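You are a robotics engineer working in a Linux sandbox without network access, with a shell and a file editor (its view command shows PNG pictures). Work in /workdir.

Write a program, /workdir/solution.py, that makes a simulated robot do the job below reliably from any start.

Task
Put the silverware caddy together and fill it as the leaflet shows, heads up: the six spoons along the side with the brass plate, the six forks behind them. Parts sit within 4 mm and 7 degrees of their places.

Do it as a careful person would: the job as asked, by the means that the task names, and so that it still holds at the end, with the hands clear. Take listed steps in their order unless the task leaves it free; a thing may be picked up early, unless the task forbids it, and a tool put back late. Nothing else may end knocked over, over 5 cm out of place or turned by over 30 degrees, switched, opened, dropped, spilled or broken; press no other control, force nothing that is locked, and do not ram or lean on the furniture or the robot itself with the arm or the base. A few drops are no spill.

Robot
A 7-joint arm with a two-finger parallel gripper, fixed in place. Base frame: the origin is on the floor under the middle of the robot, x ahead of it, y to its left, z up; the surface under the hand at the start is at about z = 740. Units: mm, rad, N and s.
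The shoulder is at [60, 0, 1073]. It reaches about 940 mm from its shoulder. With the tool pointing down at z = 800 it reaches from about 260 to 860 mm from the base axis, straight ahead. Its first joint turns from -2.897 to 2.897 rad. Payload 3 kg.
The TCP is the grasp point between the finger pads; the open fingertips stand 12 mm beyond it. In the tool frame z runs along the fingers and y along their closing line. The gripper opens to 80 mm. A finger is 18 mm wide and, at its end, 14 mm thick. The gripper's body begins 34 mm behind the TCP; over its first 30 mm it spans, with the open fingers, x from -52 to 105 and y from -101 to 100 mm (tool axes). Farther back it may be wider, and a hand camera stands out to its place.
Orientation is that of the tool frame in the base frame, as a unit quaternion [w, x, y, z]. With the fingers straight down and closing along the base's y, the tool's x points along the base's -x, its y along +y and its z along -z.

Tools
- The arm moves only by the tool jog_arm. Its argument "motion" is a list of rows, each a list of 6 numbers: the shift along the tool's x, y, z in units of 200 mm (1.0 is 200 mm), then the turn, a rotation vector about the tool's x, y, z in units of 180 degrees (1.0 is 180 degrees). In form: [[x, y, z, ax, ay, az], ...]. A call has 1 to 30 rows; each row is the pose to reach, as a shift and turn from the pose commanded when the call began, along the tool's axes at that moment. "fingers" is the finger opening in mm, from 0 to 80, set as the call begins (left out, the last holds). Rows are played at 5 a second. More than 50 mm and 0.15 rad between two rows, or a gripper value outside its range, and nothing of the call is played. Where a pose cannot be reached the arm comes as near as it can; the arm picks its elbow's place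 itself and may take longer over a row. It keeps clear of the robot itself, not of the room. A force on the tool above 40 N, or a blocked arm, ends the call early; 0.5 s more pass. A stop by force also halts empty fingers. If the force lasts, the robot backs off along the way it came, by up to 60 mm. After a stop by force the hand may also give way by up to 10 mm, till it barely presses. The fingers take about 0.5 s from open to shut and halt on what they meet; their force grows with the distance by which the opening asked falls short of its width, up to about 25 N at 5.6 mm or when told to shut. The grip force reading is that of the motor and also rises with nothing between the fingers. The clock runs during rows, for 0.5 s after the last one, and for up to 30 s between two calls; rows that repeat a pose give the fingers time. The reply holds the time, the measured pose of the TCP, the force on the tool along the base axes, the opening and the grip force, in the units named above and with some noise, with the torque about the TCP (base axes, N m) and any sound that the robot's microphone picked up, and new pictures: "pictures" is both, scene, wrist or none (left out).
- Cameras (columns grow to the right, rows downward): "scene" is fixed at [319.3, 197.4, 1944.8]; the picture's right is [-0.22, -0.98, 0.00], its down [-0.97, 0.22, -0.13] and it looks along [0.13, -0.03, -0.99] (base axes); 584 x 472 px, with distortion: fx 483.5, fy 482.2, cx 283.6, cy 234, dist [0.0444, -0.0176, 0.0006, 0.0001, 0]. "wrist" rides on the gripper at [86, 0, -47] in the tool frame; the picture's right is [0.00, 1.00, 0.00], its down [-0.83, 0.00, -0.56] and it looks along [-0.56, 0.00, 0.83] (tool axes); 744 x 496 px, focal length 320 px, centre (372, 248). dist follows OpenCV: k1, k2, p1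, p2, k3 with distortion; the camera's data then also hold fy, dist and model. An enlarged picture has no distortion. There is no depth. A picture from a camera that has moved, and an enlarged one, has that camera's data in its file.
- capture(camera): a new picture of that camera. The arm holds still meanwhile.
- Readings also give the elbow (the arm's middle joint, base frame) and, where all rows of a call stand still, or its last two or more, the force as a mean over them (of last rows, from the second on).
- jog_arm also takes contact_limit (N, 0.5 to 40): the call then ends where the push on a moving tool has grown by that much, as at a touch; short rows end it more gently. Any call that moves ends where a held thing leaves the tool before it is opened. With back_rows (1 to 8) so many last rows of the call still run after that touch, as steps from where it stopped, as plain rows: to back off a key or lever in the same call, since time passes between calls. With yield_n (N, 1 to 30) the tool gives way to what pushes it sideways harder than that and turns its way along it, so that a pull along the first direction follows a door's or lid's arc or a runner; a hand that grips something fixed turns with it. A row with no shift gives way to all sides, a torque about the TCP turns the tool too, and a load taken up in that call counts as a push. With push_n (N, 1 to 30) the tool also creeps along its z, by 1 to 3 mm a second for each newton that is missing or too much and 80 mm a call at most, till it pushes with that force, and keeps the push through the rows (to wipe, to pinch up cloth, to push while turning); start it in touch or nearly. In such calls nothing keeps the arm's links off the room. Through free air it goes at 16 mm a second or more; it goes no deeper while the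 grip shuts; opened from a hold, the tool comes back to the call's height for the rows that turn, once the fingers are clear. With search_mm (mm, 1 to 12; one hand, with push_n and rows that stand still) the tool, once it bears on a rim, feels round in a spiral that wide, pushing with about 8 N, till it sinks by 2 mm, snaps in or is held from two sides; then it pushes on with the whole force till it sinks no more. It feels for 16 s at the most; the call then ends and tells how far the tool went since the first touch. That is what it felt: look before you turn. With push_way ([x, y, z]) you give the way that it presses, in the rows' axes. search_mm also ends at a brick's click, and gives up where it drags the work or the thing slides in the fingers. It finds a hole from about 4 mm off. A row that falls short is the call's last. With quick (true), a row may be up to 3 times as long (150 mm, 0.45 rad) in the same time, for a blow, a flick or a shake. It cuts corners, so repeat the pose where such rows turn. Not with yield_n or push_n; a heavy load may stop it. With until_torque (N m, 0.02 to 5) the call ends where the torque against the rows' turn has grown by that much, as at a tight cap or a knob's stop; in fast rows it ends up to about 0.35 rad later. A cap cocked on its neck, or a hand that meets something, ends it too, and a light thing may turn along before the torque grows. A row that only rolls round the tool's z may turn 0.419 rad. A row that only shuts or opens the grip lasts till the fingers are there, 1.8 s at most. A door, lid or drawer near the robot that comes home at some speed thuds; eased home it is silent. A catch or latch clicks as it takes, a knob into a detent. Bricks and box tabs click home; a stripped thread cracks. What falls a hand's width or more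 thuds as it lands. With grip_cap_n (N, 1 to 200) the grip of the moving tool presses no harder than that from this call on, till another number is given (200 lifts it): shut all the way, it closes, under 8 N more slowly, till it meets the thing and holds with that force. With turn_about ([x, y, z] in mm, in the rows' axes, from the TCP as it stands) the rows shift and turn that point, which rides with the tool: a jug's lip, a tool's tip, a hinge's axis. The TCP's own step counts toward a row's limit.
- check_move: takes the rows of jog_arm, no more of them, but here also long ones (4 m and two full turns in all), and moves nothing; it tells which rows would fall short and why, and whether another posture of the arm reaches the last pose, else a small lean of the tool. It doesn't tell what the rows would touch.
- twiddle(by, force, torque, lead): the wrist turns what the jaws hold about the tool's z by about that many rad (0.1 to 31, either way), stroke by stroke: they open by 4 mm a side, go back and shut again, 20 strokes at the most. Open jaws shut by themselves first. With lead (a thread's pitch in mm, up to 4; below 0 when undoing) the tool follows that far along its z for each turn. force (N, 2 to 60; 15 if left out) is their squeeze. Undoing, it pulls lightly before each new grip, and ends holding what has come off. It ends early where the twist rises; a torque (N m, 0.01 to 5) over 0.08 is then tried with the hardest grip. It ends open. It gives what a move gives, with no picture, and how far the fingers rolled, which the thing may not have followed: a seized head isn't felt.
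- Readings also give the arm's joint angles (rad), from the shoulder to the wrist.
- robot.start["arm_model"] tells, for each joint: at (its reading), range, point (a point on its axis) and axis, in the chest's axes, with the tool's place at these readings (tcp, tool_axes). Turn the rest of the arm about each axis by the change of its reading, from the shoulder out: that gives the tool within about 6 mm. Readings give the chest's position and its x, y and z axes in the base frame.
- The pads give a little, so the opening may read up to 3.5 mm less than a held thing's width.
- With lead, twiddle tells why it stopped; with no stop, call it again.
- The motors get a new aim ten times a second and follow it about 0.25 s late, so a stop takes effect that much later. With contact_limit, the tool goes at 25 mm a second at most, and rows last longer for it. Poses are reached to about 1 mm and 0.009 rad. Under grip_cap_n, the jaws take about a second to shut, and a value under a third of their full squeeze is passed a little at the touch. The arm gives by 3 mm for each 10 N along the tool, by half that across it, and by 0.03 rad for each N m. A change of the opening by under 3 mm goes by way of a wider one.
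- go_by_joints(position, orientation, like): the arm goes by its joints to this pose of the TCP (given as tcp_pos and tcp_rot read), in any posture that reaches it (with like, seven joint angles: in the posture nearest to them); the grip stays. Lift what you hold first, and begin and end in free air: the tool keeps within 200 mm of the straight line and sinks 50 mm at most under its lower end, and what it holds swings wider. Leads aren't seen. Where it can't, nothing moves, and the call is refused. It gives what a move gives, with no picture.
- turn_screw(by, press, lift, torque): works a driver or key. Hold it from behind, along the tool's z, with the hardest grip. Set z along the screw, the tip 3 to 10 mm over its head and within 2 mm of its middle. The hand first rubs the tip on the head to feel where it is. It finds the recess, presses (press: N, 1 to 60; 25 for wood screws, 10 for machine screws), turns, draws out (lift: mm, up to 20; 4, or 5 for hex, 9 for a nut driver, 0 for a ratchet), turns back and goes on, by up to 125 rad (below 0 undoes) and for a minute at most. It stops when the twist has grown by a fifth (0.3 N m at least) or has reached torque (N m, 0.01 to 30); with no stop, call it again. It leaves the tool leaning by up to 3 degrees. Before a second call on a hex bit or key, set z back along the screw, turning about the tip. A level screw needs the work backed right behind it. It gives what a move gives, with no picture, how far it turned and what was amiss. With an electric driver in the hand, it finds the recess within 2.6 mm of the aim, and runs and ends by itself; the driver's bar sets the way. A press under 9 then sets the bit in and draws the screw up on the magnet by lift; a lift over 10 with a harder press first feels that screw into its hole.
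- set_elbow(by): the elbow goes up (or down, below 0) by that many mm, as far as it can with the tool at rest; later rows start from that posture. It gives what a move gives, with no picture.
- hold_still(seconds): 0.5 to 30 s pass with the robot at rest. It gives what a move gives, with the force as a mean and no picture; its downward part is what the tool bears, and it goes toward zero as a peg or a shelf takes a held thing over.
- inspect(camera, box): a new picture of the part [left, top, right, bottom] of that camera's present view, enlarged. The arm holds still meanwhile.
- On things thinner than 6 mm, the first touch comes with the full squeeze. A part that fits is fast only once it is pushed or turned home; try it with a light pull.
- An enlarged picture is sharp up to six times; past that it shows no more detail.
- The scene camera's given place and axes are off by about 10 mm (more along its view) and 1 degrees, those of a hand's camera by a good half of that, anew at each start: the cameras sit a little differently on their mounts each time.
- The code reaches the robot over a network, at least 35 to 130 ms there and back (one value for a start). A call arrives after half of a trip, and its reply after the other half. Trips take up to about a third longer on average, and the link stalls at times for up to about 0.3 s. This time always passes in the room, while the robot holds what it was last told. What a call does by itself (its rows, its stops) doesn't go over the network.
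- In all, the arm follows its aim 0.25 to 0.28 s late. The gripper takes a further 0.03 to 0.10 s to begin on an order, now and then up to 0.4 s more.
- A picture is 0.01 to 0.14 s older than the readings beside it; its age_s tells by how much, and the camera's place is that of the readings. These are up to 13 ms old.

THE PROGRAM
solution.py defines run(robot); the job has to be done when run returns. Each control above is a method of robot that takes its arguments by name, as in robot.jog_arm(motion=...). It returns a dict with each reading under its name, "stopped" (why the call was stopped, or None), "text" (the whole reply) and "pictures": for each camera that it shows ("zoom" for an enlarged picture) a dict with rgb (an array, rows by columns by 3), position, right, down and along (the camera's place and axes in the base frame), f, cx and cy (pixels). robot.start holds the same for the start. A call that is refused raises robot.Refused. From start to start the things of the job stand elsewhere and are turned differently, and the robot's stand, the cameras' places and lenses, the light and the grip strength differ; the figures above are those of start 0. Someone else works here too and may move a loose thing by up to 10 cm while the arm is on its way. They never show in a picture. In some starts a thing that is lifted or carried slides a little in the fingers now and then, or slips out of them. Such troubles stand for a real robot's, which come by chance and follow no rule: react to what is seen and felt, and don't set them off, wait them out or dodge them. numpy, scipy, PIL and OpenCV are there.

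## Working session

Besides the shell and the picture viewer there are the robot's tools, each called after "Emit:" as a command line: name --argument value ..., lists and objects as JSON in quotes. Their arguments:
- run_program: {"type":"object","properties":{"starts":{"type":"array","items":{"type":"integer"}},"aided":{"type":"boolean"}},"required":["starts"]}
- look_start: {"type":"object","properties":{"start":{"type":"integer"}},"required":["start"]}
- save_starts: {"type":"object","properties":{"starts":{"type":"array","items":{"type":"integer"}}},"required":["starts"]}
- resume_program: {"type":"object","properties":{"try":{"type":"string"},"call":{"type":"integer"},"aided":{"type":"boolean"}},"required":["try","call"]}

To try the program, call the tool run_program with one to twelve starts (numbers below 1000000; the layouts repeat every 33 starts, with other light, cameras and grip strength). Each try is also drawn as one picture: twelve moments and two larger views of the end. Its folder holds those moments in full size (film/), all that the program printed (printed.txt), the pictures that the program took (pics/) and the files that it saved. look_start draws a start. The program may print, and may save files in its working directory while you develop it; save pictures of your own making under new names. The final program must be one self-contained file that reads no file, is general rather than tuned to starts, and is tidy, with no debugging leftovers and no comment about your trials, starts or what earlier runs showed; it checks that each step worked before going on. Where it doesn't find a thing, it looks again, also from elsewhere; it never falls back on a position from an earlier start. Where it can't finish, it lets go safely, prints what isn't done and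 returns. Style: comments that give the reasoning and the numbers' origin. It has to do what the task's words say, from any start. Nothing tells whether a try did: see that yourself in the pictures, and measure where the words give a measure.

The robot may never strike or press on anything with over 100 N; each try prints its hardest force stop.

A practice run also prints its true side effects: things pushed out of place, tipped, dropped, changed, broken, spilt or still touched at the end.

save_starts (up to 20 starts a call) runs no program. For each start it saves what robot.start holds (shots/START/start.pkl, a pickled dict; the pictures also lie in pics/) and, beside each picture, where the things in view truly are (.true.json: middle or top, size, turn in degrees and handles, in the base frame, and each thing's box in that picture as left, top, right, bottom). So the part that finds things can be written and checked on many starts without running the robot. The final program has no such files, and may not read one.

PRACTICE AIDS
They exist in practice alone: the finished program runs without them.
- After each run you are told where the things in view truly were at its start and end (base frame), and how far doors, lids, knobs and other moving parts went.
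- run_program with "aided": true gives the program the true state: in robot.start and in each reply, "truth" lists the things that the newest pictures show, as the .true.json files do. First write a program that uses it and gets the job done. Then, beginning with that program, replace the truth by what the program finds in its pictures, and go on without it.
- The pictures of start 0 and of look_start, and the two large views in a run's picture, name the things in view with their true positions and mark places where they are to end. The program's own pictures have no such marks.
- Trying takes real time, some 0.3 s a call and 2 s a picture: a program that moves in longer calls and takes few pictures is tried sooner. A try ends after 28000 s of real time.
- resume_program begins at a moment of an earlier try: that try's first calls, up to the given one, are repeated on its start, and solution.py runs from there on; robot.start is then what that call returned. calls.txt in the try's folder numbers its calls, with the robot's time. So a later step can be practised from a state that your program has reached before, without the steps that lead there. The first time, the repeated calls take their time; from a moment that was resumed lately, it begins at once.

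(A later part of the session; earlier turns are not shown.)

View /workdir/dev/m.png

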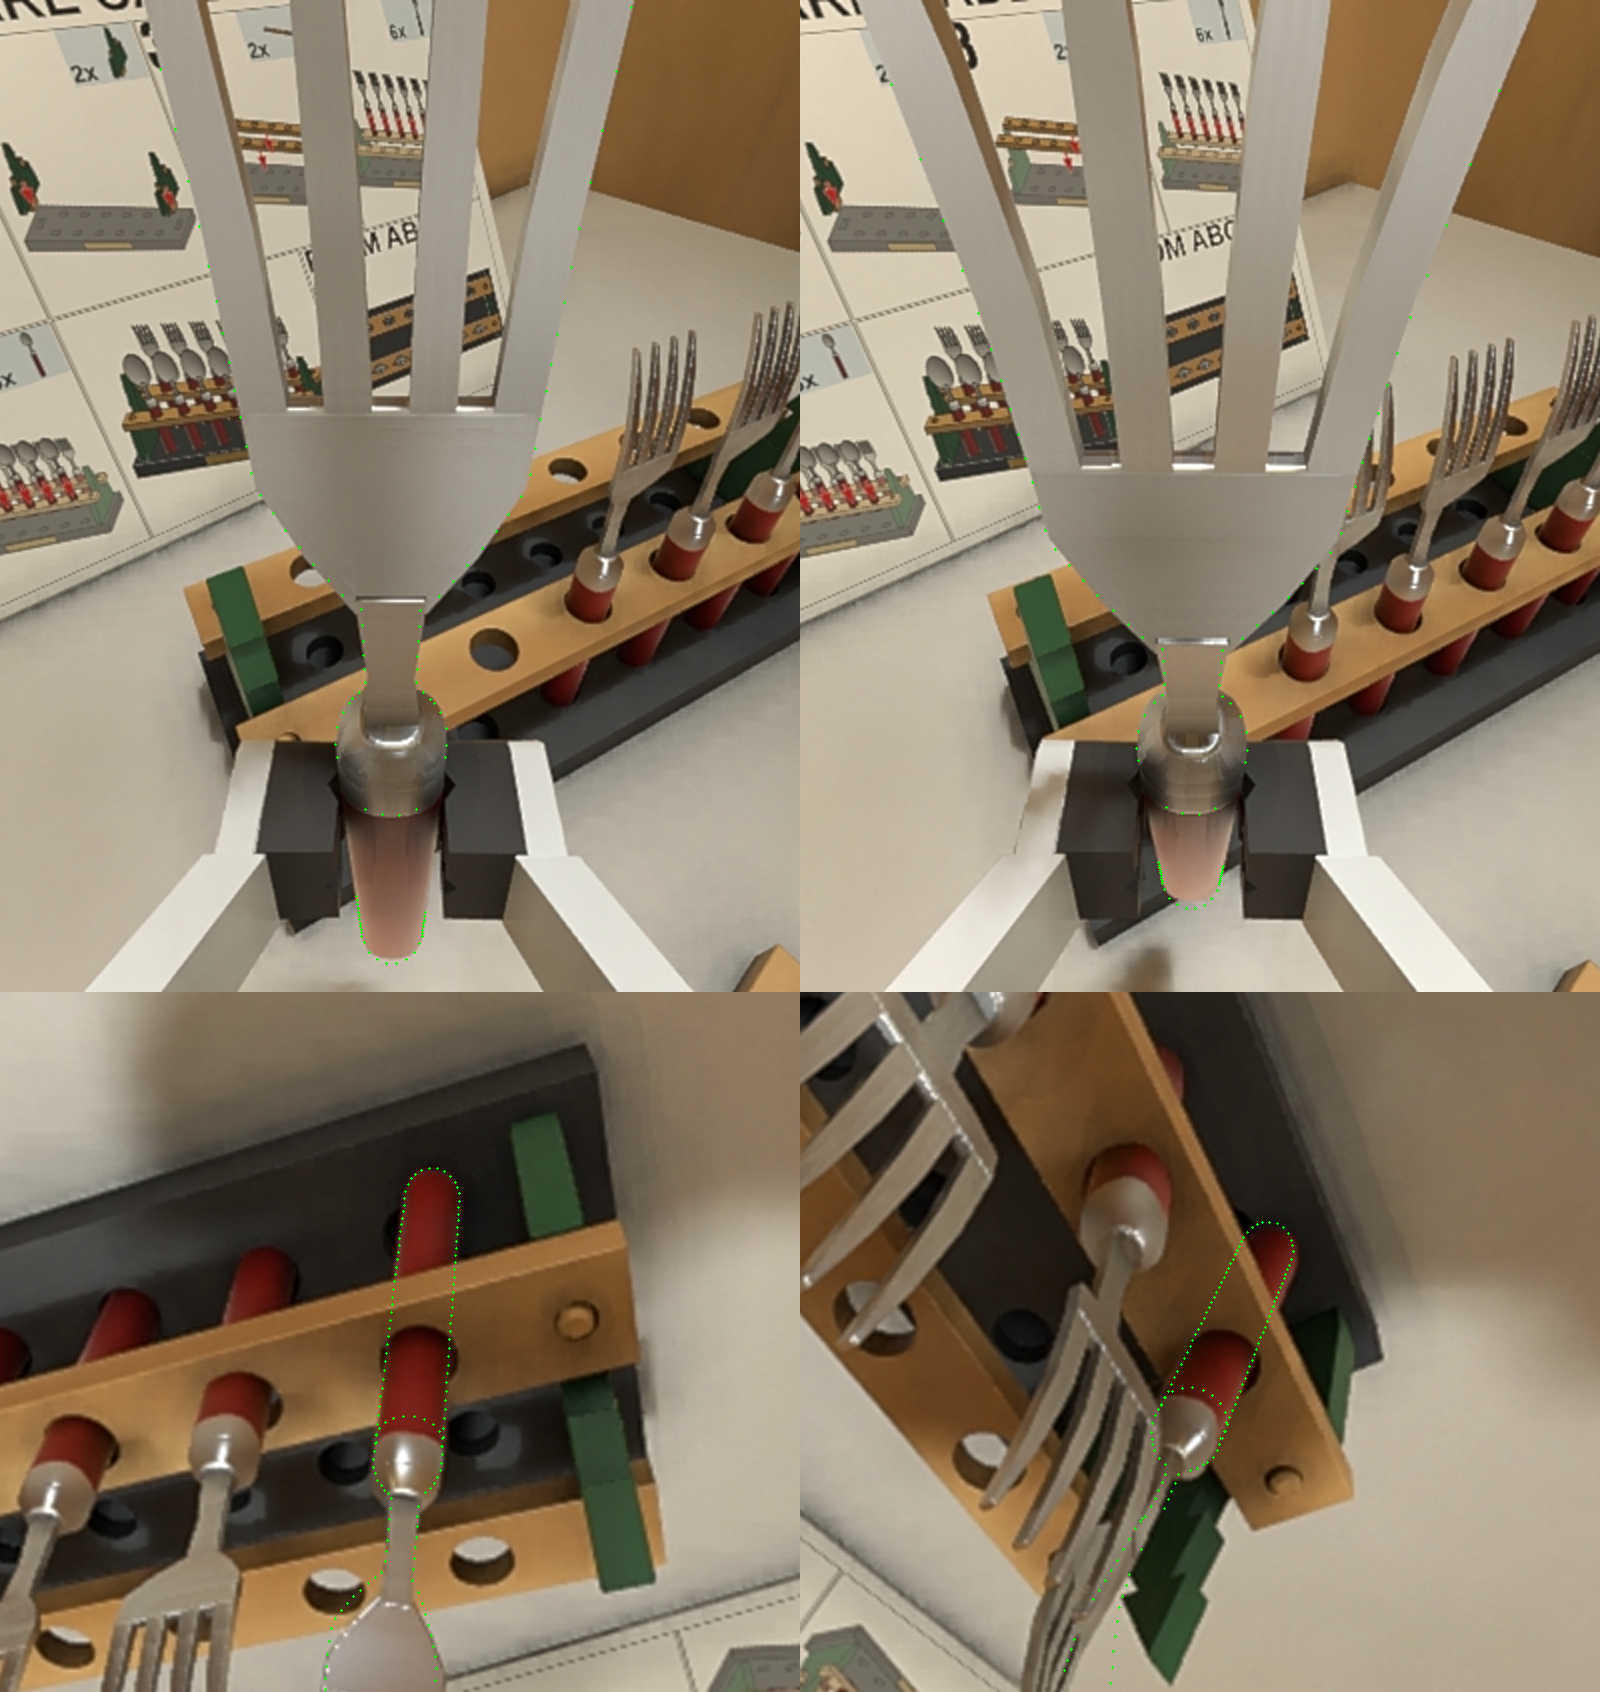

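```bash
cd /workdir && wc -l src/*.py && md5sum solution.py && cat src/d_job.py
```

```text
   330 src/a_kit.py
   520 src/b_see.py
   236 src/c_arm.py
   322 src/d_job.py
   185 src/e_hands.py
   561 src/f_job.py
  2154 total
a240f2449759726ff864f84871b9e770  solution.py


# ---------------------------------------------------------------- knowing where things are

FIRST_TABLE_HEIGHT = 740.0      # as the robot's data give it; felt exactly later
LEVEL_SLACK = 20.0              # of the arm's length, kept in hand since a level wrist may take a longer way


class Bench:
    """The arm, its camera, and what is known of the things on the table."""

    def __init__(self, robot):
        self.arm = Arm(robot)
        self.mount = NOMINAL_MOUNT
        self.table = FIRST_TABLE_HEIGHT
        self.base = None
        self.loose = []         # things lying about
        self.holders = []
        self.vacated = []       # parts as they lay before they were taken, which marks free table
        self.staged = None      # a piece that stands in the caddy on its way to its place
        self.fitted = []        # the places of the caddy that have their part
        self.held = None        # the part in the hand, with its pose in the tool frame
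        self.fallen = []        # parts that slipped out of the fingers, as they were at that moment

    # ------------------------------------------------------------ things

    def caddy(self):
        """The base and what has been put on it."""
        if self.base is None:
            return []
        seats = [(place[0], seat_of(place)) for place in self.fitted] + [self.staged] * bool(self.staged)
        return [self.base] + [Thing(kind, self.base.pose @ seat) for kind, seat in seats]

    def in_hand(self):
        return [Thing(self.held.kind, self.arm.pose @ self.held.pose)] if self.held else []

    def things(self):
        return self.caddy() + self.loose + self.holders

    def obstacles(self, but=None):
        return np.vstack([np.zeros((0, 3))] + [thing.points for thing in self.things() if thing is not but])

    # ------------------------------------------------------------ travelling

    def travel(self, goal, opening=None, **options):
        """Go up, across and down to the goal, no higher than it takes to pass 20 mm clear of everything."""
        arm = self.arm
        boxes = hand_boxes(arm.opening if opening is None else opening)
        if self.held:
            lumps = [carry(self.held.pose, solid.corners) for solid in self.held.shape.solids]
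            boxes = np.concatenate([boxes, [(lump.min(0), lump.max(0)) for lump in lumps]])
        points = self.obstacles()
        start = arm.aim
        for height in np.arange(0, 300, 15) + max(start[2, 3], goal[2, 3]):
            first, last = (self.within_reach(raised(pose, height - pose[2, 3])) for pose in (start, goal))
            if min(gap(boxes, pose, points) for pose in [first] + arm.sweep(first, last, 20.0)) > 20:
                break
        else:
            raise Trouble("there is no clear way for the hand")
        # The arm cuts corners unless a row is repeated there.
        poses = between(start, first, 40) + [first] if height > start[2, 3] + 1 else []
        poses += [self.within_reach(pose) for pose in arm.sweep(first, last, 38.0)]
        if norm(last[:3, 3] - goal[:3, 3]) > 1:
            poses += [last] + between(last, goal, 40)
        if opening is not None:
            options["fingers"] = float(opening)
        arm.follow(poses + [goal] * 2, **options)

    def rest(self):
        """Draw the hand back and put the arm in its plain posture.

        Going by the joints it may sink 50 mm and tilt, so it starts 200 mm over the tallest piece.
        """
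        arm = self.arm
        bearing = arm.bearing(self.base.middle if self.base else arm.aim[:3, 3])
        home = tool_pose(arm.around(bearing, 400, self.table + 410), bearing)
        try:
            self.travel(home)
        except Trouble:
            # A twisted arm may fall short, which does no harm once it is up.
            if arm.pose[2, 3] < home[2, 3] - 40:
                raise
        arm.untwist(home)

    def within_reach(self, pose):
        """The pose, drawn toward the shoulder as far as the arm's length demands."""
        inward = shift(*-2 * direction(self.arm.bearing(pose[:3, 3])))
        while not self.arm.spans(pose, LEVEL_SLACK if is_level(pose) else 9) and self.arm.radius(pose[:3, 3]) > 300:
            pose = inward @ pose
        return pose

    # ------------------------------------------------------------ looking

    def last_view(self):
        """The picture that came with the last move."""
        return View(self.arm.reading["pictures"]["wrist"], self.arm.pose, self.arm.opening, self.mount, self.table)

    def look(self):
        self.arm.follow([self.arm.aim], picture=True)
        return self.last_view()

    def look_at(self, point, height=240.0, yaw=None, slant=14.0, lean=-8.0):
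        """A picture of the point from that height over it, the line of sight so far off the vertical.

        The fingers hide what lies more than 49 degrees off the tool's axis
        and the picture ends at -4, so slant less lean should be near 22.
        """
        yaw = self.arm.bearing(point) if yaw is None else yaw
        eye = point + height * (UP - np.tan(np.radians(slant)) * direction(yaw))
        pose = self.within_reach(tool_pose(eye, yaw, lean) @ shift(*-self.mount[:3, 3]))
        close = 260 - self.arm.radius(pose[:3, 3])
        pose = shift(*max(close, 0) * direction(self.arm.bearing(point))) @ pose
        pose = raised(pose, self.headroom(pose))
        self.travel(self.within_reach(pose), opening=None if self.held else 80, picture=True)
        return self.last_view()

    def headroom(self, pose):
        """How far the open hand has to be raised from this pose to be well clear."""
        boxes, points = hand_boxes(80), self.obstacles()
        return next((rise for rise in range(0, 200, 10) if gap(boxes, raised(pose, rise), points) > 25), 200)

    def take_in(self, view, *more):
        """Bring the loose things up to date from a picture, the ends from more; gives those that are seen whole."""
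        caddy = self.caddy()
        ends = find_ends([view, *more], caddy, self.base.middle)
        tall = caddy + ends
        fallen = any(thing.kind == "rail" for thing in self.fallen)
        rails = find_rails(view, tall, fallen) if self.missing("rail") else []
        found = [thing for thing in ends + rails + find_cutlery(view, tall)
                 if not any(thing.overlaps(part) for part in caddy[1:])]
        kept = []
        for old in self.loose:
            twins = [new for new in found if new.overlaps(old)]
            others = [thing for thing in tall if not thing.overlaps(old)]
            in_sight = view.distance(old, others) < np.inf
            gone = in_sight and agreement([view], old, others)[0] < 0.4
            # A measure from nearer stands for as long as it matches the picture.
            if not gone and all(new.distance > 1.3 * old.distance for new in twins):
                found = [new for new in found if new not in twins]
                kept.append(old)
        self.loose = kept + found
        return [thing for thing in found if thing.distance < np.inf]

    def missing(self, kind):
        """How many parts of a kind the caddy still lacks."""
        return sum(place[0] == kind and place not in self.fitted for place in PLACES)

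    def find_again(self, thing):
        """Measure a loose thing afresh; it may have been moved by up to 10 cm."""
        def alike(other):
            return other.kind == thing.kind or {other.kind, thing.kind} == set(CUTLERY)

        for farther, turned in ((0, 0), (0, 0), (100, 0), (0, 20)):
            point, yaw = thing.middle, self.arm.bearing(thing.middle) + turned
            thing.distance = np.inf
            if thing.kind == "end":
                # A standing end is seen best from its flat side; two pictures also tell if it has fallen.
                yaw += np.clip(wrap(heading(thing.pose[:3, 1]) - yaw, 180), -60, 60) * thing.stands
                views = [self.look_at(point, 210.0 + farther, yaw + aside, 34, 12) for aside in (30, -30)]
            else:
                views = [self.look_at(point, (340.0 if thing.kind == "rail" else 230.0) + farther, yaw, 20, -3)]
            whole = self.take_in(*views)
            near = [other for other in self.loose if alike(other) and norm(other.middle - point) < 130]
            if near:
                thing = min(near, key=lambda other: norm(other.middle - point))
                if thing in whole and norm(thing.middle - point) < 40:
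                    return thing
        self.loose = [other for other in self.loose if other is not thing]
        raise Trouble(f"the {thing.kind} is not where it was")

    def search(self, kind):
        """The loose things of a kind; if none is known, the table round the base is looked over until one is."""
        def known():
            return [thing for thing in self.loose if thing.kind == kind]

        bearing, radius = self.arm.bearing(self.base.middle), self.arm.radius(self.base.middle)
        spots = [self.arm.around(bearing + turned, radius + farther, self.table) for turned, farther in
                 ((0, -140), (30, -40), (-30, -40), (48, 60), (-48, 60), (15, 80), (-15, 80), (35, -200), (-35, -200))]
        while spots and not known():
            # What stands shows best from the side, what lies from above.
            slant, lean = (32, 12) if kind == "end" else (14, -8)
            self.take_in(self.look_at(spots.pop(0), 340.0, None, slant, lean))
        if not known() and kind in CUTLERY:
            for piece in [thing for thing in self.loose if thing.kind in CUTLERY]:
                self.take_in(self.look_at(piece.middle, 200.0))
        if not known():
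            raise Trouble(f"no loose {kind} is to be seen")
        return known()

    def take_stock(self, holes):
        """See which of these holes have a piece in them, from one side after another until all are known."""
        unseen = list(holes)
        for turned in (0, 35, -35, 70, -70):
            if not unseen:
                break
            point = np.mean([carry(self.base.pose @ seat_of(hole), [0, 0, HANDLE_LENGTH]) for hole in unseen], 0)
            view = self.look_at(point, 210.0, self.arm.bearing(point) + turned, 36, 10)
            for hole in list(unseen):
                filled = shows_handle(view, self.base.pose @ seat_of(hole), self.caddy())
                print("stock", hole, turned, filled)  #DBG
                if filled is not None:
                    unseen.remove(hole)
                if filled is False and hole in self.fitted:
                    self.fitted.remove(hole)
                if filled and hole not in self.fitted:
                    self.staged = hole[0], seat_of(hole)

    # ------------------------------------------------------------ the base and the camera

    def find_base(self):
        """Sweep the camera round from where the hand starts until the whole base is in a picture."""
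        start = self.arm.bearing(self.arm.pose[:3, 3])
        for radius in (600, 480, 720):
            for turned in (0, 30, -30, 60, -60):
                view = self.look_at(self.arm.around(start + turned, radius, self.table), 390.0, slant=16)
                for base in find_long_part(view, "base", rises=range(-12, 13, 6)):
                    if view.shows(base.points).mean() > 0.9 and agreement([view], base)[0] > 0.8:
                        point = np.append(base.pose[:2, 3], self.table + BASE_HEIGHT)
                        return Thing("base", shift(*point) @ turn(z=heading(base.pose[:3, 0])))
        raise Trouble("the base is not to be seen")

    def calibrate(self):
        """Find the base, its brass side, the table's height and the camera's true place on the hand."""
        self.base = self.find_base()
        point = self.base.pose[:3, 3]
        yaw = self.arm.bearing(point) + wrap(heading(self.base.pose[:3, 1]) - self.arm.bearing(point), 180)
        # Turning, leaning and shifting the hand aside between the pictures
        # sets an error of the camera's place apart from one of the base's.
        left, right = np.clip([yaw + 75, yaw - 75], *self.arm.bearing(point) + np.array([-100, 100]))
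        sights = [(-130, 270, left, 22, 0), (0, 260, yaw, 10, -14), (130, 270, right, 22, 0),
                  (-110, 250, yaw, 20, -4), (90, 230, yaw, 40, 12)]
        views = [self.look_at(point + aside * direction(way + 90), height, way, slant, lean)
                 for aside, height, way, slant, lean in sights]
        bases = find_long_part(views[1], "base", rises=range(-18, 19, 6))
        if not bases:
            raise Trouble("the base is not where it was")
        point = np.append(bases[0].pose[:2, 3], point[2])
        base = Thing("base", shift(*point) @ turn(z=heading(bases[0].pose[:3, 0])))
        views[1].mount = inverse(views[1].tool) @ base.pose @ inverse(bases[0].pose) @ views[1].camera
        for view in views:
            view.mount = views[1].mount
        share, _ = fit(views, base, (20, 20, 0, 0, 0, 3), reaches=(14, 10, 8, 6, 4, 3, 2, 2),
                       mount_freedom=(10, 10, 10, 1, 1, 1))
        least = min(agreement([view], base)[0] for view in views)
        print("calib", round(share, 2), round(least, 2), base.pose[:3, 3], heading(base.pose[:3, 0]))  #DBG
        if share < 0.75 or least < 0.55:
            raise Trouble("the pictures of the base do not agree")
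        self.base, self.mount = base, views[0].mount
        self.turn_to_brass(views[-1])
        self.feel_table()

    def check_base(self):
        """Follow the base if it has been moved."""
        def built_on(base):
            moved = base.pose @ inverse(self.base.pose)
            return [Thing(part.kind, moved @ part.pose) for part in self.caddy()]

        def match(base):
            # One row of holes looks like the other, so the ends and rails have to match too.
            parts = built_on(base)
            shares, counts = np.transpose([agreement([view], part, [p for p in parts + held if p is not part])
                                           for part in parts if part.kind not in CUTLERY])
            return shares @ counts / max(counts.sum(), 1)

        def measure(pose):
            # Of its two ways round, the nearer one keeps the brass on its side.
            base = Thing("base", pose @ turn(z=180 * (pose[:3, 0] @ self.base.pose[:3, 0] < 0)))
            fit([view], base, others=built_on(base)[1:] + held, reaches=(6, 4, 3, 2))
            return base

        for height, turned in ((320.0, 0), (380.0, 40), (380.0, -40)):
            view = self.look_at(self.base.middle, height, self.arm.bearing(self.base.middle) + turned, 18, -4)
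            held = self.in_hand()
            bases = [self.base, measure(self.base.pose)]
            print("base", max(map(match, bases)), bases[1].middle - self.base.middle)  #DBG
            if max(map(match, bases)) < 0.7:
                bases += [measure(base.pose) for base in find_long_part(view, "base", held)]
                # Rails on the ends hide much of the base, but also show where it is.
                for rail in find_long_part(view, "rail", held, [BASE_HEIGHT + SHOULDER_HEIGHT]):
                    bases += [measure(rail.pose @ shift(0, y, -SHOULDER_HEIGHT)) for y in ROW_Y.values()]
            base = max(bases, key=match)
            print("base then", len(bases), match(base), base.middle - self.base.middle)  #DBG
            if match(base) >= 0.7:
                # One picture is good to about 1 mm, the five of the calibration to less.
                if norm(base.points - self.base.points).max() > 2:
                    self.base = base
                return

    def turn_to_brass(self, view):
        """Turn the base's frame so that the brass plate is on its side of -y."""
        def brass(view):
            facing = self.base.pose @ turn(z=180 * (carry(inverse(self.base.pose), view.camera[:3, 3])[1] > 0))
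            patches = [[(side * x, -62, z) for x in stretch for side in (-1, 1) for z in (-16, -13, -10)]
                       for stretch in (range(4, 44, 4), range(64, 104, 4))]
            yellow = np.median(np.log(view.colours(view.project(carry(facing, patches))) + BLACK_LEVEL) @ WOOD, 1)
            print("brass", yellow)  #DBG
            # The plate is 100 mm long; the slate beside it gives the colour to compare with.
            return facing if yellow[0] - yellow[1] > 0.25 else None

        point, yaw = self.base.pose[:3, 3], yaw_of(view.tool)
        pose = brass(view)
        for turned in (180, 0, 180):
            if pose is None:
                swivel = np.clip(wrap(yaw + turned - self.arm.bearing(point) - 45) + 45, -95, 185)
                pose = brass(self.look_at(point, 190.0, self.arm.bearing(point) + swivel, 38, 0))
        if pose is None:
            raise Trouble("the brass plate is not to be seen")
        self.base.pose = pose

    def feel_table(self):
        """Touch the middle of the base; pictures alone give heights only to a few mm."""
        above = tool_pose(self.base.pose[:3, 3] + (FINGERTIP + 7) * UP, self.arm.bearing(self.base.middle))
        self.travel(raised(above, 20), opening=3)
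        self.arm.move(above)
        if not self.arm.touch(raised(above, -14), stride=1.0):
            raise Trouble("the base was not felt where it was seen")
        error = self.arm.pose[2, 3] - FINGERTIP - self.base.pose[2, 3]
        print("table", error)  #DBG
        self.arm.move(raised(above, 30))
        self.table += error
        self.base.pose = raised(self.base.pose, error)
        self.mount = shift(z=-error) @ self.mount
```

```bash
cd /workdir && cat dev/h1.py dev/h2.py dev/g1.py dev/g4.py
```

```text
exec(open('/workdir/dev/g1.py').read().split("if __name__")[0])
run='056_start571'
views=[load(run,n) for n in (5,7,8,10,11)]
bases = find_long_part(views[1], "base", rises=range(-18, 19, 6)); print(bases[0].pose[:3,3],bases[0].scores,rotation_vector(bases[0].pose))
point = np.append(bases[0].pose[:2, 3], 766)
base = Thing("base", shift(*point) @ turn(z=heading(bases[0].pose[:3, 0])))
views[1].mount = inverse(views[1].tool) @ base.pose @ inverse(bases[0].pose) @ views[1].camera
for view in views: view.mount = views[1].mount
for k in range(2):
    print(fit(views, base, (20, 20, 0, 0, 0, 3), reaches=(14, 10, 8, 6, 4, 3, 2, 2), mount_freedom=(10, 10, 10, 1, 1, 1)), base.pose[:3,3],[round(agreement([v],base)[0],2) for v in views],(inverse(NOMINAL_MOUNT)@views[0].mount)[:3,3],rotation_vector(inverse(NOMINAL_MOUNT)@views[0].mount))
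views=[load(run,n) for n in (5,7,8,10,11)]
base=Thing('base',shift(464,563,766)@turn(z=-53))
print(fit(views, base, (20, 20, 0, 0, 0, 3), reaches=(14, 10, 8, 6, 4, 3, 2, 2), mount_freedom=(10, 10, 10, 1, 1, 1)), base.pose[:3,3],[round(agreement([v],base)[0],2) for v in views],(inverse(NOMINAL_MOUNT)@views[0].mount)[:3,3],rotation_vector(inverse(NOMINAL_MOUNT)@views[0].mount))
for mount in (NOMINAL_MOUNT,views[0].mount):
  for pair in ((24,26),(27,29),(30,32)):
    ends=find_ends([load(run,n,mount) for n in pair],[base],base.middle)
    print(pair,[(e.middle.round(1),round(heading(e.pose[:3,0])),e.distance,getattr(e,'scores',None)) for e in ends])
exec(open('/workdir/dev/g1.py').read().split("if __name__")[0])
run='056_start574'
N=numbers(run); lean={n:angle_between(load(run,n).tool[:3,2],-UP) for n in N[:14]}
cal=[N[i:i+5] for i in range(9) if np.allclose([lean[n] for n in N[i:i+5]],[0,14,0,4,12],atol=1)][-1]
views=[load(run,n) for n in cal]
base=Thing('base',shift(524,409,766)@turn(z=118))
print(fit(views, base, (20, 20, 0, 0, 0, 3), reaches=(14, 10, 8, 6, 4, 3, 2, 2), mount_freedom=(10, 10, 10, 1, 1, 1)))
mount=views[0].mount; hole=('fork',110.,34.)
fitted=[p for p in PLACES if p[0]!='spoon' and p!=hole]
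caddy=[base]+[Thing(p[0],base.pose@seat_of(p)) for p in fitted]
class F: pass
def held(n):
    v=load(run,n,mount); v=View(dict(rgb=v.rgb,f=v.focal,cx=372,cy=248),v.tool,13,mount,740.)
    f=F(); f.last_view=lambda:v; f.caddy=lambda:caddy; f.gripped=inverse(handle_grip(90,lean=10)); f.held=Thing('fork',f.gripped)
    Hands.measure_held(f); return v,Thing('fork',v.tool@f.held.pose)
if __name__=='__main__':
    ims=[]
    for n in (257,297):
        v,t=held(n); ims.append(draw(v,[t],2)[:,350:1150])
    vs=[load(run,n,mount) for n in (309,310)]
    piece=Thing('fork',base.pose@seat_of(hole)@turn(z=152))
    seen=identify(vs,piece,caddy)
    if seen: print(seen.kind,seen.scores,angle_between(seen.pose[:3,2],UP),carry(inverse(base.pose@seat_of(hole))@seen.pose,[[0,0,0],[0,0,70],[0,0,167]]))
    g=Thing('fork',(seen or piece).pose)
    print(fit(vs,g,(2,2,10,6,6,10),piece.pose@shift(z=70),caddy,(12,8,6,4,3,2),close=True),angle_between(g.pose[:3,2],UP),carry(inverse(base.pose@seat_of(hole))@g.pose,[[0,0,0],[0,0,70],[0,0,167]]))
    Image.fromarray(np.vstack([np.hstack(ims),np.hstack([draw(v,[g],3)[100:800,700:1500] for v in vs])])).save('dev/m.png')
import sys, json, glob, re
src=''.join(open(f).read() for f in sorted(glob.glob('/workdir/src/*.py')))
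exec(src)
from PIL import Image
np.set_printoptions(precision=2, suppress=True, linewidth=200)
def load(run,n,mount=None,table=740.):
    j=json.load(open(f'/workdir/runs/{run}/pics/{n:03d}_wrist.json'))
    cam=np.eye(4); R=np.array([j['right'],j['down'],j['along']]).T
    u,s,vt=np.linalg.svd(R); cam[:3,:3]=u@vt; cam[:3,3]=j['position']
    j['rgb']=np.array(Image.open(f'/workdir/runs/{run}/pics/{n:03d}_wrist.png').convert('RGB'))
    return View(j,cam@inverse(NOMINAL_MOUNT),80,NOMINAL_MOUNT if mount is None else mount,table)
def numbers(run): return sorted(int(re.search(r'(\d+)_wrist',f).group(1)) for f in glob.glob(f'/workdir/runs/{run}/pics/*_wrist.json'))
def draw(view,things,scale=1,colour=(0,255,0),im=None):
    if im is None: im=cv2.resize(view.rgb.astype(np.uint8),None,fx=scale,fy=scale,interpolation=cv2.INTER_CUBIC)
    for t in things:
        pts,_,off,found=measure_edges(view,t,[],2.5,True)
        for p in view.project(pts): cv2.circle(im,tuple(int(round(x)) for x in (p+.5)*scale-.5),1,colour,-1)
    return im
if __name__=='__main__':
    run=sys.argv[1]
    for n in numbers(run)[:12]:
        v=load(run,n); print(n,v.tool[:3,3],yaw_of(v.tool),angle_between(v.tool[:3,2],-UP))
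exec(open('/workdir/dev/g1.py').read().split("if __name__")[0])
import pickle,time
from multiprocessing import Pool
E=pickle.load(open('/workdir/dev/exams.pkl','rb'))
def cases():
    for run,bp,mount,out in E:
        flipped=out[0][2][0]=='fork'; N=numbers(run); first=out[0][0]; last=N[-1]
        for a,b,hole in out:
            yield run,bp,mount,a,b,hole,flipped,(a-115)/(last-130)
def setup(c):
    run,bp,mount,a,b,hole,flipped,part=c
    vs=[load(run,n,mount) for n in (a,b)]; base=Thing('base',bp)
    frame=[base]+[Thing(p[0],bp@seat_of(p)) for p in PLACES[:4]]
    kind=hole[0] if flipped else ('fork' if part<.5 else 'spoon')
    filled=[h for h in HOLES if h!=hole and ((kind=='spoon' and h[0]=='fork') or any(shows_handle(v,bp@seat_of(h),frame) for v in vs))]
    others=frame+[Thing(p[0],bp@seat_of(p)) for p in filled]
    seat=over_the_end(hole) if flipped and kind=='spoon' else seat_of(hole)
    return vs,Thing(kind,bp@seat),others
def one(c):
    run,bp,mount,a,b,hole,flipped,part=c
    vs,piece,others=setup(c); t=time.process_time()
    seen,sure=identify(vs,piece,others)
    return '%s %d %s exp %s seen %s score %.2f turn %.0f lean %.1f head %s t %.1f'%(run[-3:],a,hole,piece.kind,seen.kind,seen.scores[0],wrap(heading(seen.pose[:3,0])-heading(bp[:3,0])),angle_between(seen.pose[:3,2],UP),carry(inverse(bp@seat_of(hole))@seen.pose,[0,0,165])[:2],time.process_time()-t)
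if __name__=='__main__':
    with Pool(2) as P:
        for r in P.imap(one,[c for c in cases() if len(sys.argv)<2 or (c[0][-3:]==sys.argv[1] and c[3]>int(sys.argv[2]))]): print(r,flush=True)
```

```bash
cd /workdir && cat src/f_job.py | head -330
```

```text
# ---------------------------------------------------------------- the job

SOCKET_TO_RAIL = SOCKET_DEPTH + SHOULDER_HEIGHT + RAIL_THICKNESS

# 90 mm up the tree, an end's tip stays 5 mm short of the gripper's body. The
# leaning grips are for an end that has fallen and stands askew.
END_GRIPS = [tool_pose([0, 0, 90], yaw, lean) for lean in (0, 12, -12, 24, -24) for yaw in (0, 180)]

# A head is taken by its flat faces this far from the handle's end, which keeps
# the gripper's body 5 mm over the tips of the others. There the faces lean
# toward the hollow side by so many degrees, and are so far apart.
HEAD_HEIGHT = {"fork": 167.0, "spoon": 165.0}
HEAD_SLOPE = {"fork": 11.3, "spoon": 3.1}
HEAD_THICKNESS = {"fork": 3.2, "spoon": 7.5}


def head_grips(kind):
    """The tool's two poses on the head of a standing piece, in the piece's frame."""
    return [shift(0, 0.5, HEAD_HEIGHT[kind]) @ turn(x=HEAD_SLOPE[kind]) @ tool_pose([0, 0, 0], yaw) for yaw in (0, 180)]


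def handle_grip(along, yaw=180, lean=0.0):
    """The tool's pose on the handle of a lying piece, in the piece's frame; at 180 the camera is over the head."""
    return inverse(LYING) @ low_grip(along, yaw, lean)


# The fingers, 18 mm wide, just fit on a spoon's neck, between 108 and 129 mm from the handle's end.
NECK_GRIP = handle_grip(120.4, lean=15)
NECK_WIDTH = 5.8


def over_the_end(hole):
    """The seat of a spoon that a level hand brings to a corner hole along its row.

    The hand comes from 16 degrees behind the row: that takes the fingers 5 mm
    past the tree, and any more would bring its body nearer to the leaflet.
    """
    return seat_of(hole) @ turn(z=np.sign(hole[1]) * (90 - 16))


def topmost(place):
    """The highest pose that the tool takes over a place, in the base's frame."""
    kind = place[0]
    if kind in CUTLERY:
        return raised(seat_of(place) @ head_grips(kind)[0], SOCKET_TO_RAIL + 22)
    return raised(seat_of(place) @ (END_GRIPS[0] if kind == "end" else low_grip(0, 0)), 50)


def pulled(x, pull, spread):
    """How a slab moves that is pulled along y at this x, if it bears on the table that far from its middle."""
    return shift(y=pull * spread ** 2 / (spread ** 2 + x ** 2)) @ turn(z=np.degrees(pull * x / (spread ** 2 + x ** 2)))


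def ranked(options, merit, least=-np.inf):
    """The options with more than the least merit, the best first."""
    scored = sorted(((merit(option), option) for option in options), key=lambda pair: -pair[0])
    return [option for worth, option in scored if worth > least]


class Job(Hands):
    """The steps of the leaflet."""

    def __init__(self, robot):
        super().__init__(robot)
        self.origin = None      # the base's pose as it was first found
        self.holes = {}         # for forks and for spoons, the place where each is first stood up
        self.tried = []         # the ways in which the hand has reached for a far piece since the last one went in
        # A picture that shows nothing of use may leave a calculation without data.
        self.mishaps = Trouble, robot.Refused, ValueError

    def plan_pull(self):
        """Where along the base to pull, and how far along its y, if some place on it is beyond the arm's reach."""
        arm, base = self.arm, self.base
        farthest = min(PLACES, key=lambda place: arm.slack(base.pose @ topmost(place)))
        lacking = 12 - arm.slack(base.pose @ topmost(farthest))
        print("lacking", lacking, farthest)  #DBG
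        if lacking < 0:
            return None
        inward = np.sign(carry(inverse(base.pose), arm.shoulder)[1])
        for side in (-1, 1):
            self.take_in(self.look_at(carry(base.pose, [side * 130, inward * 100, 0]), 340.0))
        ends = [self.find_again(thing) for thing in list(self.loose) if thing.kind == "end"]
        points = np.vstack([self.obstacles(base)] + [Thing("holder", end.pose).points for end in ends])

        def harmless(x, pull):
            # It bears somewhere between evenly and on its corners alone.
            poses = [base.pose @ pulled(x, pull, spread) for spread in (95, 175)]
            return all(gap(np.array([[BASE.low, BASE.high]]), pose, points) > 6
                       and norm((pose - self.origin)[:3, 3]) < 45
                       and abs(wrap(heading(pose[:3, 0]) - heading(self.origin[:3, 0]))) < 25 for pose in poses)

        pulls = np.arange(min(lacking + 4, 25), 3, -4)
        options = itertools.product(pulls, np.sign(farthest[1]) * np.array([90, 45, 0]))
        return next(((x, inward * pull) for pull, x in options
                     if harmless(x, inward * pull) and self.hook(x, inward) is not None), None)

    def hook(self, x, inward):
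        """The tool's pose with the fingertips down behind the base, or None if the arm is too short for that.

        Past 25 degrees of lean the camera would rest on the base.
        """
        point = carry(self.base.pose, [x, -inward * (BASE.high[1] + 24), 2])
        poses = [tool_pose(point, self.arm.bearing(point), lean) for lean in range(0, 26, 5)]
        return next((pose for pose in poses if self.room([pose, raised(pose, 30)], 3, slack=5.0) > 2), None)

    def draw_near(self):
        """Slide the base in until all of it is in reach, but by under 5 cm and 30 degrees; it takes some 15 N."""
        if self.origin is None:
            self.origin = self.base.pose
        while plan := self.plan_pull():
            x, pull = plan
            hook, way = self.hook(x, np.sign(pull)), np.sign(pull) * self.base.pose[:3, 1]
            self.travel(raised(hook, 30), opening=3)
            if self.arm.touch(hook, stride=3.0) or not self.arm.touch(shift(*22 * way) @ hook):
                raise Trouble("the base was not felt where it was seen")
            print("pull", x, pull, carry(inverse(self.base.pose), self.arm.pose[:3, 3]))  #DBG
            self.base = None
            # Under that force the arm gives and the leaning fingers ride up, which loses some 8 mm.
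            self.arm.move(shift(*(abs(pull) + 8) * way) @ self.arm.aim, stride=2.0)
            print("pulled", self.arm.reading["contact_force"], self.arm.pose[:3, 3] - self.arm.aim[:3, 3])  #DBG
            self.arm.move(shift(*-12 * way) @ self.arm.aim)
            self.arm.move(self.within_reach(raised(self.arm.aim, 150)))
            self.calibrate()

    def fetch(self, place, awkward=lambda thing: False):
        """Choose a loose part for the place, the handiest and nearest, and measure it afresh."""
        kind, point = place[0], carry(self.base.pose, seat_of(place)[:3, 3])
        if self.arm.twisted():
            self.rest()
        for _ in HOLES_X:
            things = self.search(kind)
            thing = self.find_again(min(things, key=lambda thing: (awkward(thing), norm(thing.middle - point))))
            # From afar a fork may have passed for a spoon.
            if thing.kind == kind:
                return thing
        raise Trouble(f"what looked like a {kind} is none")

    def choose(self, thing, place, grips, opening, penalty):
        """The grip, and the way round in its seat, that leave the hand the most room at both ends of the trip."""
        def poses_of(option):
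            grip, seat = option
            return [thing.pose @ grip, self.base.pose @ seat @ grip]

        def merit(option):
            poses = poses_of(option)
            room = self.room(poses + [raised(pose, 50) for pose in poses], opening, thing)
            # More than 5 mm of room is no better; then the hand should turn little.
            return min(room, 5) - penalty(option[0]) - sum(abs(self.arm.swivel(pose) - 20) for pose in poses) / 500

        options = itertools.product(grips, [seat_of(place) @ turn(z=way) for way in (0, 180)])
        best = max(options, key=merit)
        if merit(best) < -3:
            raise Trouble(f"there is no room for the hand at the {thing.kind}")
        print("choose", merit(best), best[0][:3, 3], *map(self.arm.swivel, poses_of(best)))  #DBG
        return best

    def tree_grip(self, end):
        """The grip and skew with which the hand takes a lying end most upright, or None if it has no room.

        92 mm up the tree the fingers are clear of the pegs. The skew is for
        the 18 degrees to which the last joint cannot turn.
        """
        def merit(option):
            pose = askew(end.pose @ option[0], option[1])
            return -pose[2, 2] - abs(option[1]) if self.room([pose, raised(pose, 40)], 42, end) > -1 else -np.inf

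        face_up = turn(z=180 * (end.pose[2, 1] > 0)) @ shift(y=6 - HANDLE_RADIUS)
        grips = [face_up @ handle_grip(92, lean=lean) for lean in (0, 10, 20, 30)]
        return next(iter(ranked(itertools.product(grips, (0, -10, 10)), merit)), None)

    def set_upright(self, end):
        """Stand a fallen end on the middle of the base with a level hand, to be taken from above like any other."""
        if self.tree_grip(end) is None:
            raise Trouble("there is no room for the hand at the fallen end")
        grip, skew = self.tree_grip(end)
        self.arm.raise_elbow()
        # The tree reads 24 mm wide there.
        self.grasp(end, grip, 42, 24, skew)
        self.arm.move(raised(self.arm.aim, 40), stride=10.0)
        spot = self.base.pose @ self.staging(shift(z=TENON), grip)[1]
        self.travel(raised(spot @ grip, 30), picture=True)
        self.measure_held()
        end = self.find_again(self.set_down(raised(spot, -2)))
        if not end.stands:
            raise Trouble("the end has fallen over again")
        return end

    def fit_end(self, place):
        end = self.fetch(place, lambda thing: not thing.stands and self.tree_grip(thing) is None)
        if not end.stands:
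            end = self.set_upright(end)
        grip, seat = self.choose(end, place, END_GRIPS, 40, lambda grip: angle_between(grip[:3, 2], -UP) / 6)
        self.grasp(end, grip, 40, 12)
        if abs(end.pose[2, 3] - self.table - HOLDER_HEIGHT) < 1:
            self.holders.append(Thing("holder", end.pose))
        self.arm.move(raised(self.arm.aim, TENON + 12), stride=6.0, picture=True)
        self.measure_held()
        # Held by its tip alone, it would swing at every touch.
        if carry(self.held.pose, [0, 0, 90])[2] > 10:
            self.let_down(end.pose)
            raise Trouble("the end slid down between the fingers")
        self.insert(seat, TENON)
        self.release(50)
        self.confirm(place)

    def lay_flat(self, rail):
        """Carry a rail that has fallen on a narrow side to where a rail lay before, and let it tip over there.

        It tips from 22 degrees on. At 28 the gripper's body is just clear of
        the table; over things that lie there it has to stay a little higher.
        """
        def merit(option):
            grip, spot = option
            room = self.room([raised(pose @ grip, up) for pose in (rail.pose, spot) for up in (0, 40)], 28, rail)
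            free = gap(np.array([[RAIL.low, RAIL.high]]), spot, self.obstacles(rail))
            return min(room, 5) + min(free, 20) / 4 - (spot[2, 3] - self.table - 20) / 10 - abs(grip[0, 3]) / 50

        # The fingers go between two holes.
        grips = [inverse(ON_EDGE) @ tool_pose([x, 0, 24], yaw) for x in range(-88, 89, 44) for yaw in (0, 180)]
        spots = [shift(*old.middle[:2], self.table + height) @ turn(z=heading(old.pose[:3, 0]) + way) @ turn(x=roll)
                 @ raised(ON_EDGE, -15) for old in self.vacated if old.kind == "rail"
                 for height, way, roll in itertools.product((19, 31, 43), (0, 180), (-28, 28))]
        grip, spot = max(itertools.product(grips, spots), key=merit)
        print("lay flat", merit((grip, spot)), grip[:3, 3], spot[:3, 3])  #DBG
        if merit((grip, spot)) < 0:
            raise Trouble("there is no room to lay the fallen rail flat")
        self.grasp(rail, grip, 28, RAIL_THICKNESS)
        self.arm.move(raised(self.arm.aim, 30), stride=10.0)
        rail = self.find_again(self.set_down(spot))
        if not rail.stands:
            raise Trouble("the rail still lies on its narrow side")
        return rail

    def fit_rail(self, place):
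        rail = self.fetch(place, lambda thing: not thing.stands)
        if not rail.stands:
            rail = self.lay_flat(rail)
        # Off the middle the hand keeps clear of the ends, but the rail's weight then twists at the grip.
        grips = [low_grip(x, yaw) for x in range(-99, 100, 11) for yaw in (0, 180)]
        grip, seat = self.choose(rail, place, grips, 42, lambda grip: abs(grip[0, 3]) / 50)
        self.grasp(rail, grip, 42, 30)
        self.vacated.append(rail)
        self.arm.move(raised(self.arm.aim, 30), stride=10.0)
        self.insert(seat, PEG_TOP - SHOULDER_HEIGHT)
        self.release(50)
        self.confirm(place)

    def confirm(self, place):
        """See that a part is in its place."""
        thing = Thing(place[0], self.base.pose @ seat_of(place))
        view = self.look_at(thing.middle, 260.0, None, 28, 0)
        before = thing.pose  #DBG
        share, _ = fit([view], thing, (1, 1, 0, 0, 0, 0.3), others=self.caddy(), reaches=(3, 2))
        print("confirm", place, share, (thing.pose - before)[:3, 3])  #DBG
        if share < 0.5:
            raise Trouble(f"the {thing.kind} is not to be seen in its place")
        self.fitted.append(place)

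    # ------------------------------------------------------------ cutlery

    def staging(self, seat, grip):
        """How well a level hand can stand a part on this seat, and the part's pose on the base for that.

        Turning the part on its seat chooses the side from which the hand comes.
        """
        def merit(seat):
            goal = self.base.pose @ seat @ grip
            room = self.room([raised(goal, height) for height in (10, 50, SOCKET_TO_RAIL + 15)], 24)
            return min(room, 8) + min(self.arm.offline(goal), 350) / 50

        seat = max((seat @ turn(z=angle) for angle in range(0, 360, 8)), key=merit)
        return merit(seat), seat

    def choose_holes(self):
        """Choose the corner hole that suits a level hand best; of equals, the nearest.

        A hole of the forks is filled before the spoons' turn comes, so these then get one of their own.
        """
        def merit(hole):
            radius = self.arm.radius(carry(self.base.pose, seat_of(hole)[:3, 3]))
            return self.staging(seat_of(hole), handle_grip(90))[0] - radius / 100

        def slack(hole):
            pose = self.base.pose @ over_the_end(hole) @ NECK_GRIP
            return self.arm.slack(pose) if self.arm.reaches(pose, LEVEL_SLACK) else -np.inf

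        corners = [hole for hole in HOLES if abs(hole[1]) == max(HOLES_X)]
        best = max(corners, key=merit)
        own = ranked([hole for hole in corners if hole[0] == "spoon"], slack)
        self.holes = {"fork": best, "spoon": own[0] if own and best[0] == "fork" else best}
        if self.holes["spoon"][0] == "fork":
            print("The spoons' row is too far for a level hand, so the last fork has to follow the spoons.")

    def behind_forks(self, kind):
        """Whether pieces of this kind have to be stood up behind the full row of forks."""
        return self.holes[kind] != self.holes["fork"]

    def lifting_grip(self, piece, but=None):
        """The grip with which a lying piece can be stood up, or None if it lies out of reach for that.

        The fingers have to stay above the rail, so they go on the top of the
        handle, or on the neck if the hand also has to stay above an end. The
        camera has to end up on top, so it is over the head.
        """
        grips = [handle_grip(along, lean=lean) for along, lean in ((90, 10), (90, 0), (85, 0))]
        for grip in [NECK_GRIP] if self.behind_forks(piece.kind) else grips:
            pose = piece.pose @ grip
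            if self.room([pose, raised(pose, 40)], 24, but or piece) > 1:
                return grip
        return None

    def spots(self, piece):
        """Where on cleared table the piece could lie and be taken up properly; the least change first."""
        spots = []
        for old in self.vacated:
            along = heading(old.pose[:3, 0 if old.kind == "rail" else 2])
            for way in (along, along + 180):
                end = np.append(old.middle[:2], self.table + HANDLE_RADIUS) - 95 * direction(way)
                spots.append(Thing(piece.kind, lying_pose(end, way)))
        outline, points = np.array([[piece.shape.low, piece.shape.high]]), self.obstacles(piece)
        spots = [spot for spot in spots
                 if gap(outline, spot.pose, points) > 10 and self.lifting_grip(spot, piece) is not None]
        # Last come those at which the last joint is near its end.
        return sorted(spots, key=lambda spot: (
            self.arm.swivel(spot.pose @ handle_grip(90)) > 205,
            norm(spot.middle - piece.middle) + angle_between(spot.pose[:3, 2], piece.pose[:3, 2])))

    def bring_near(self, piece):
```

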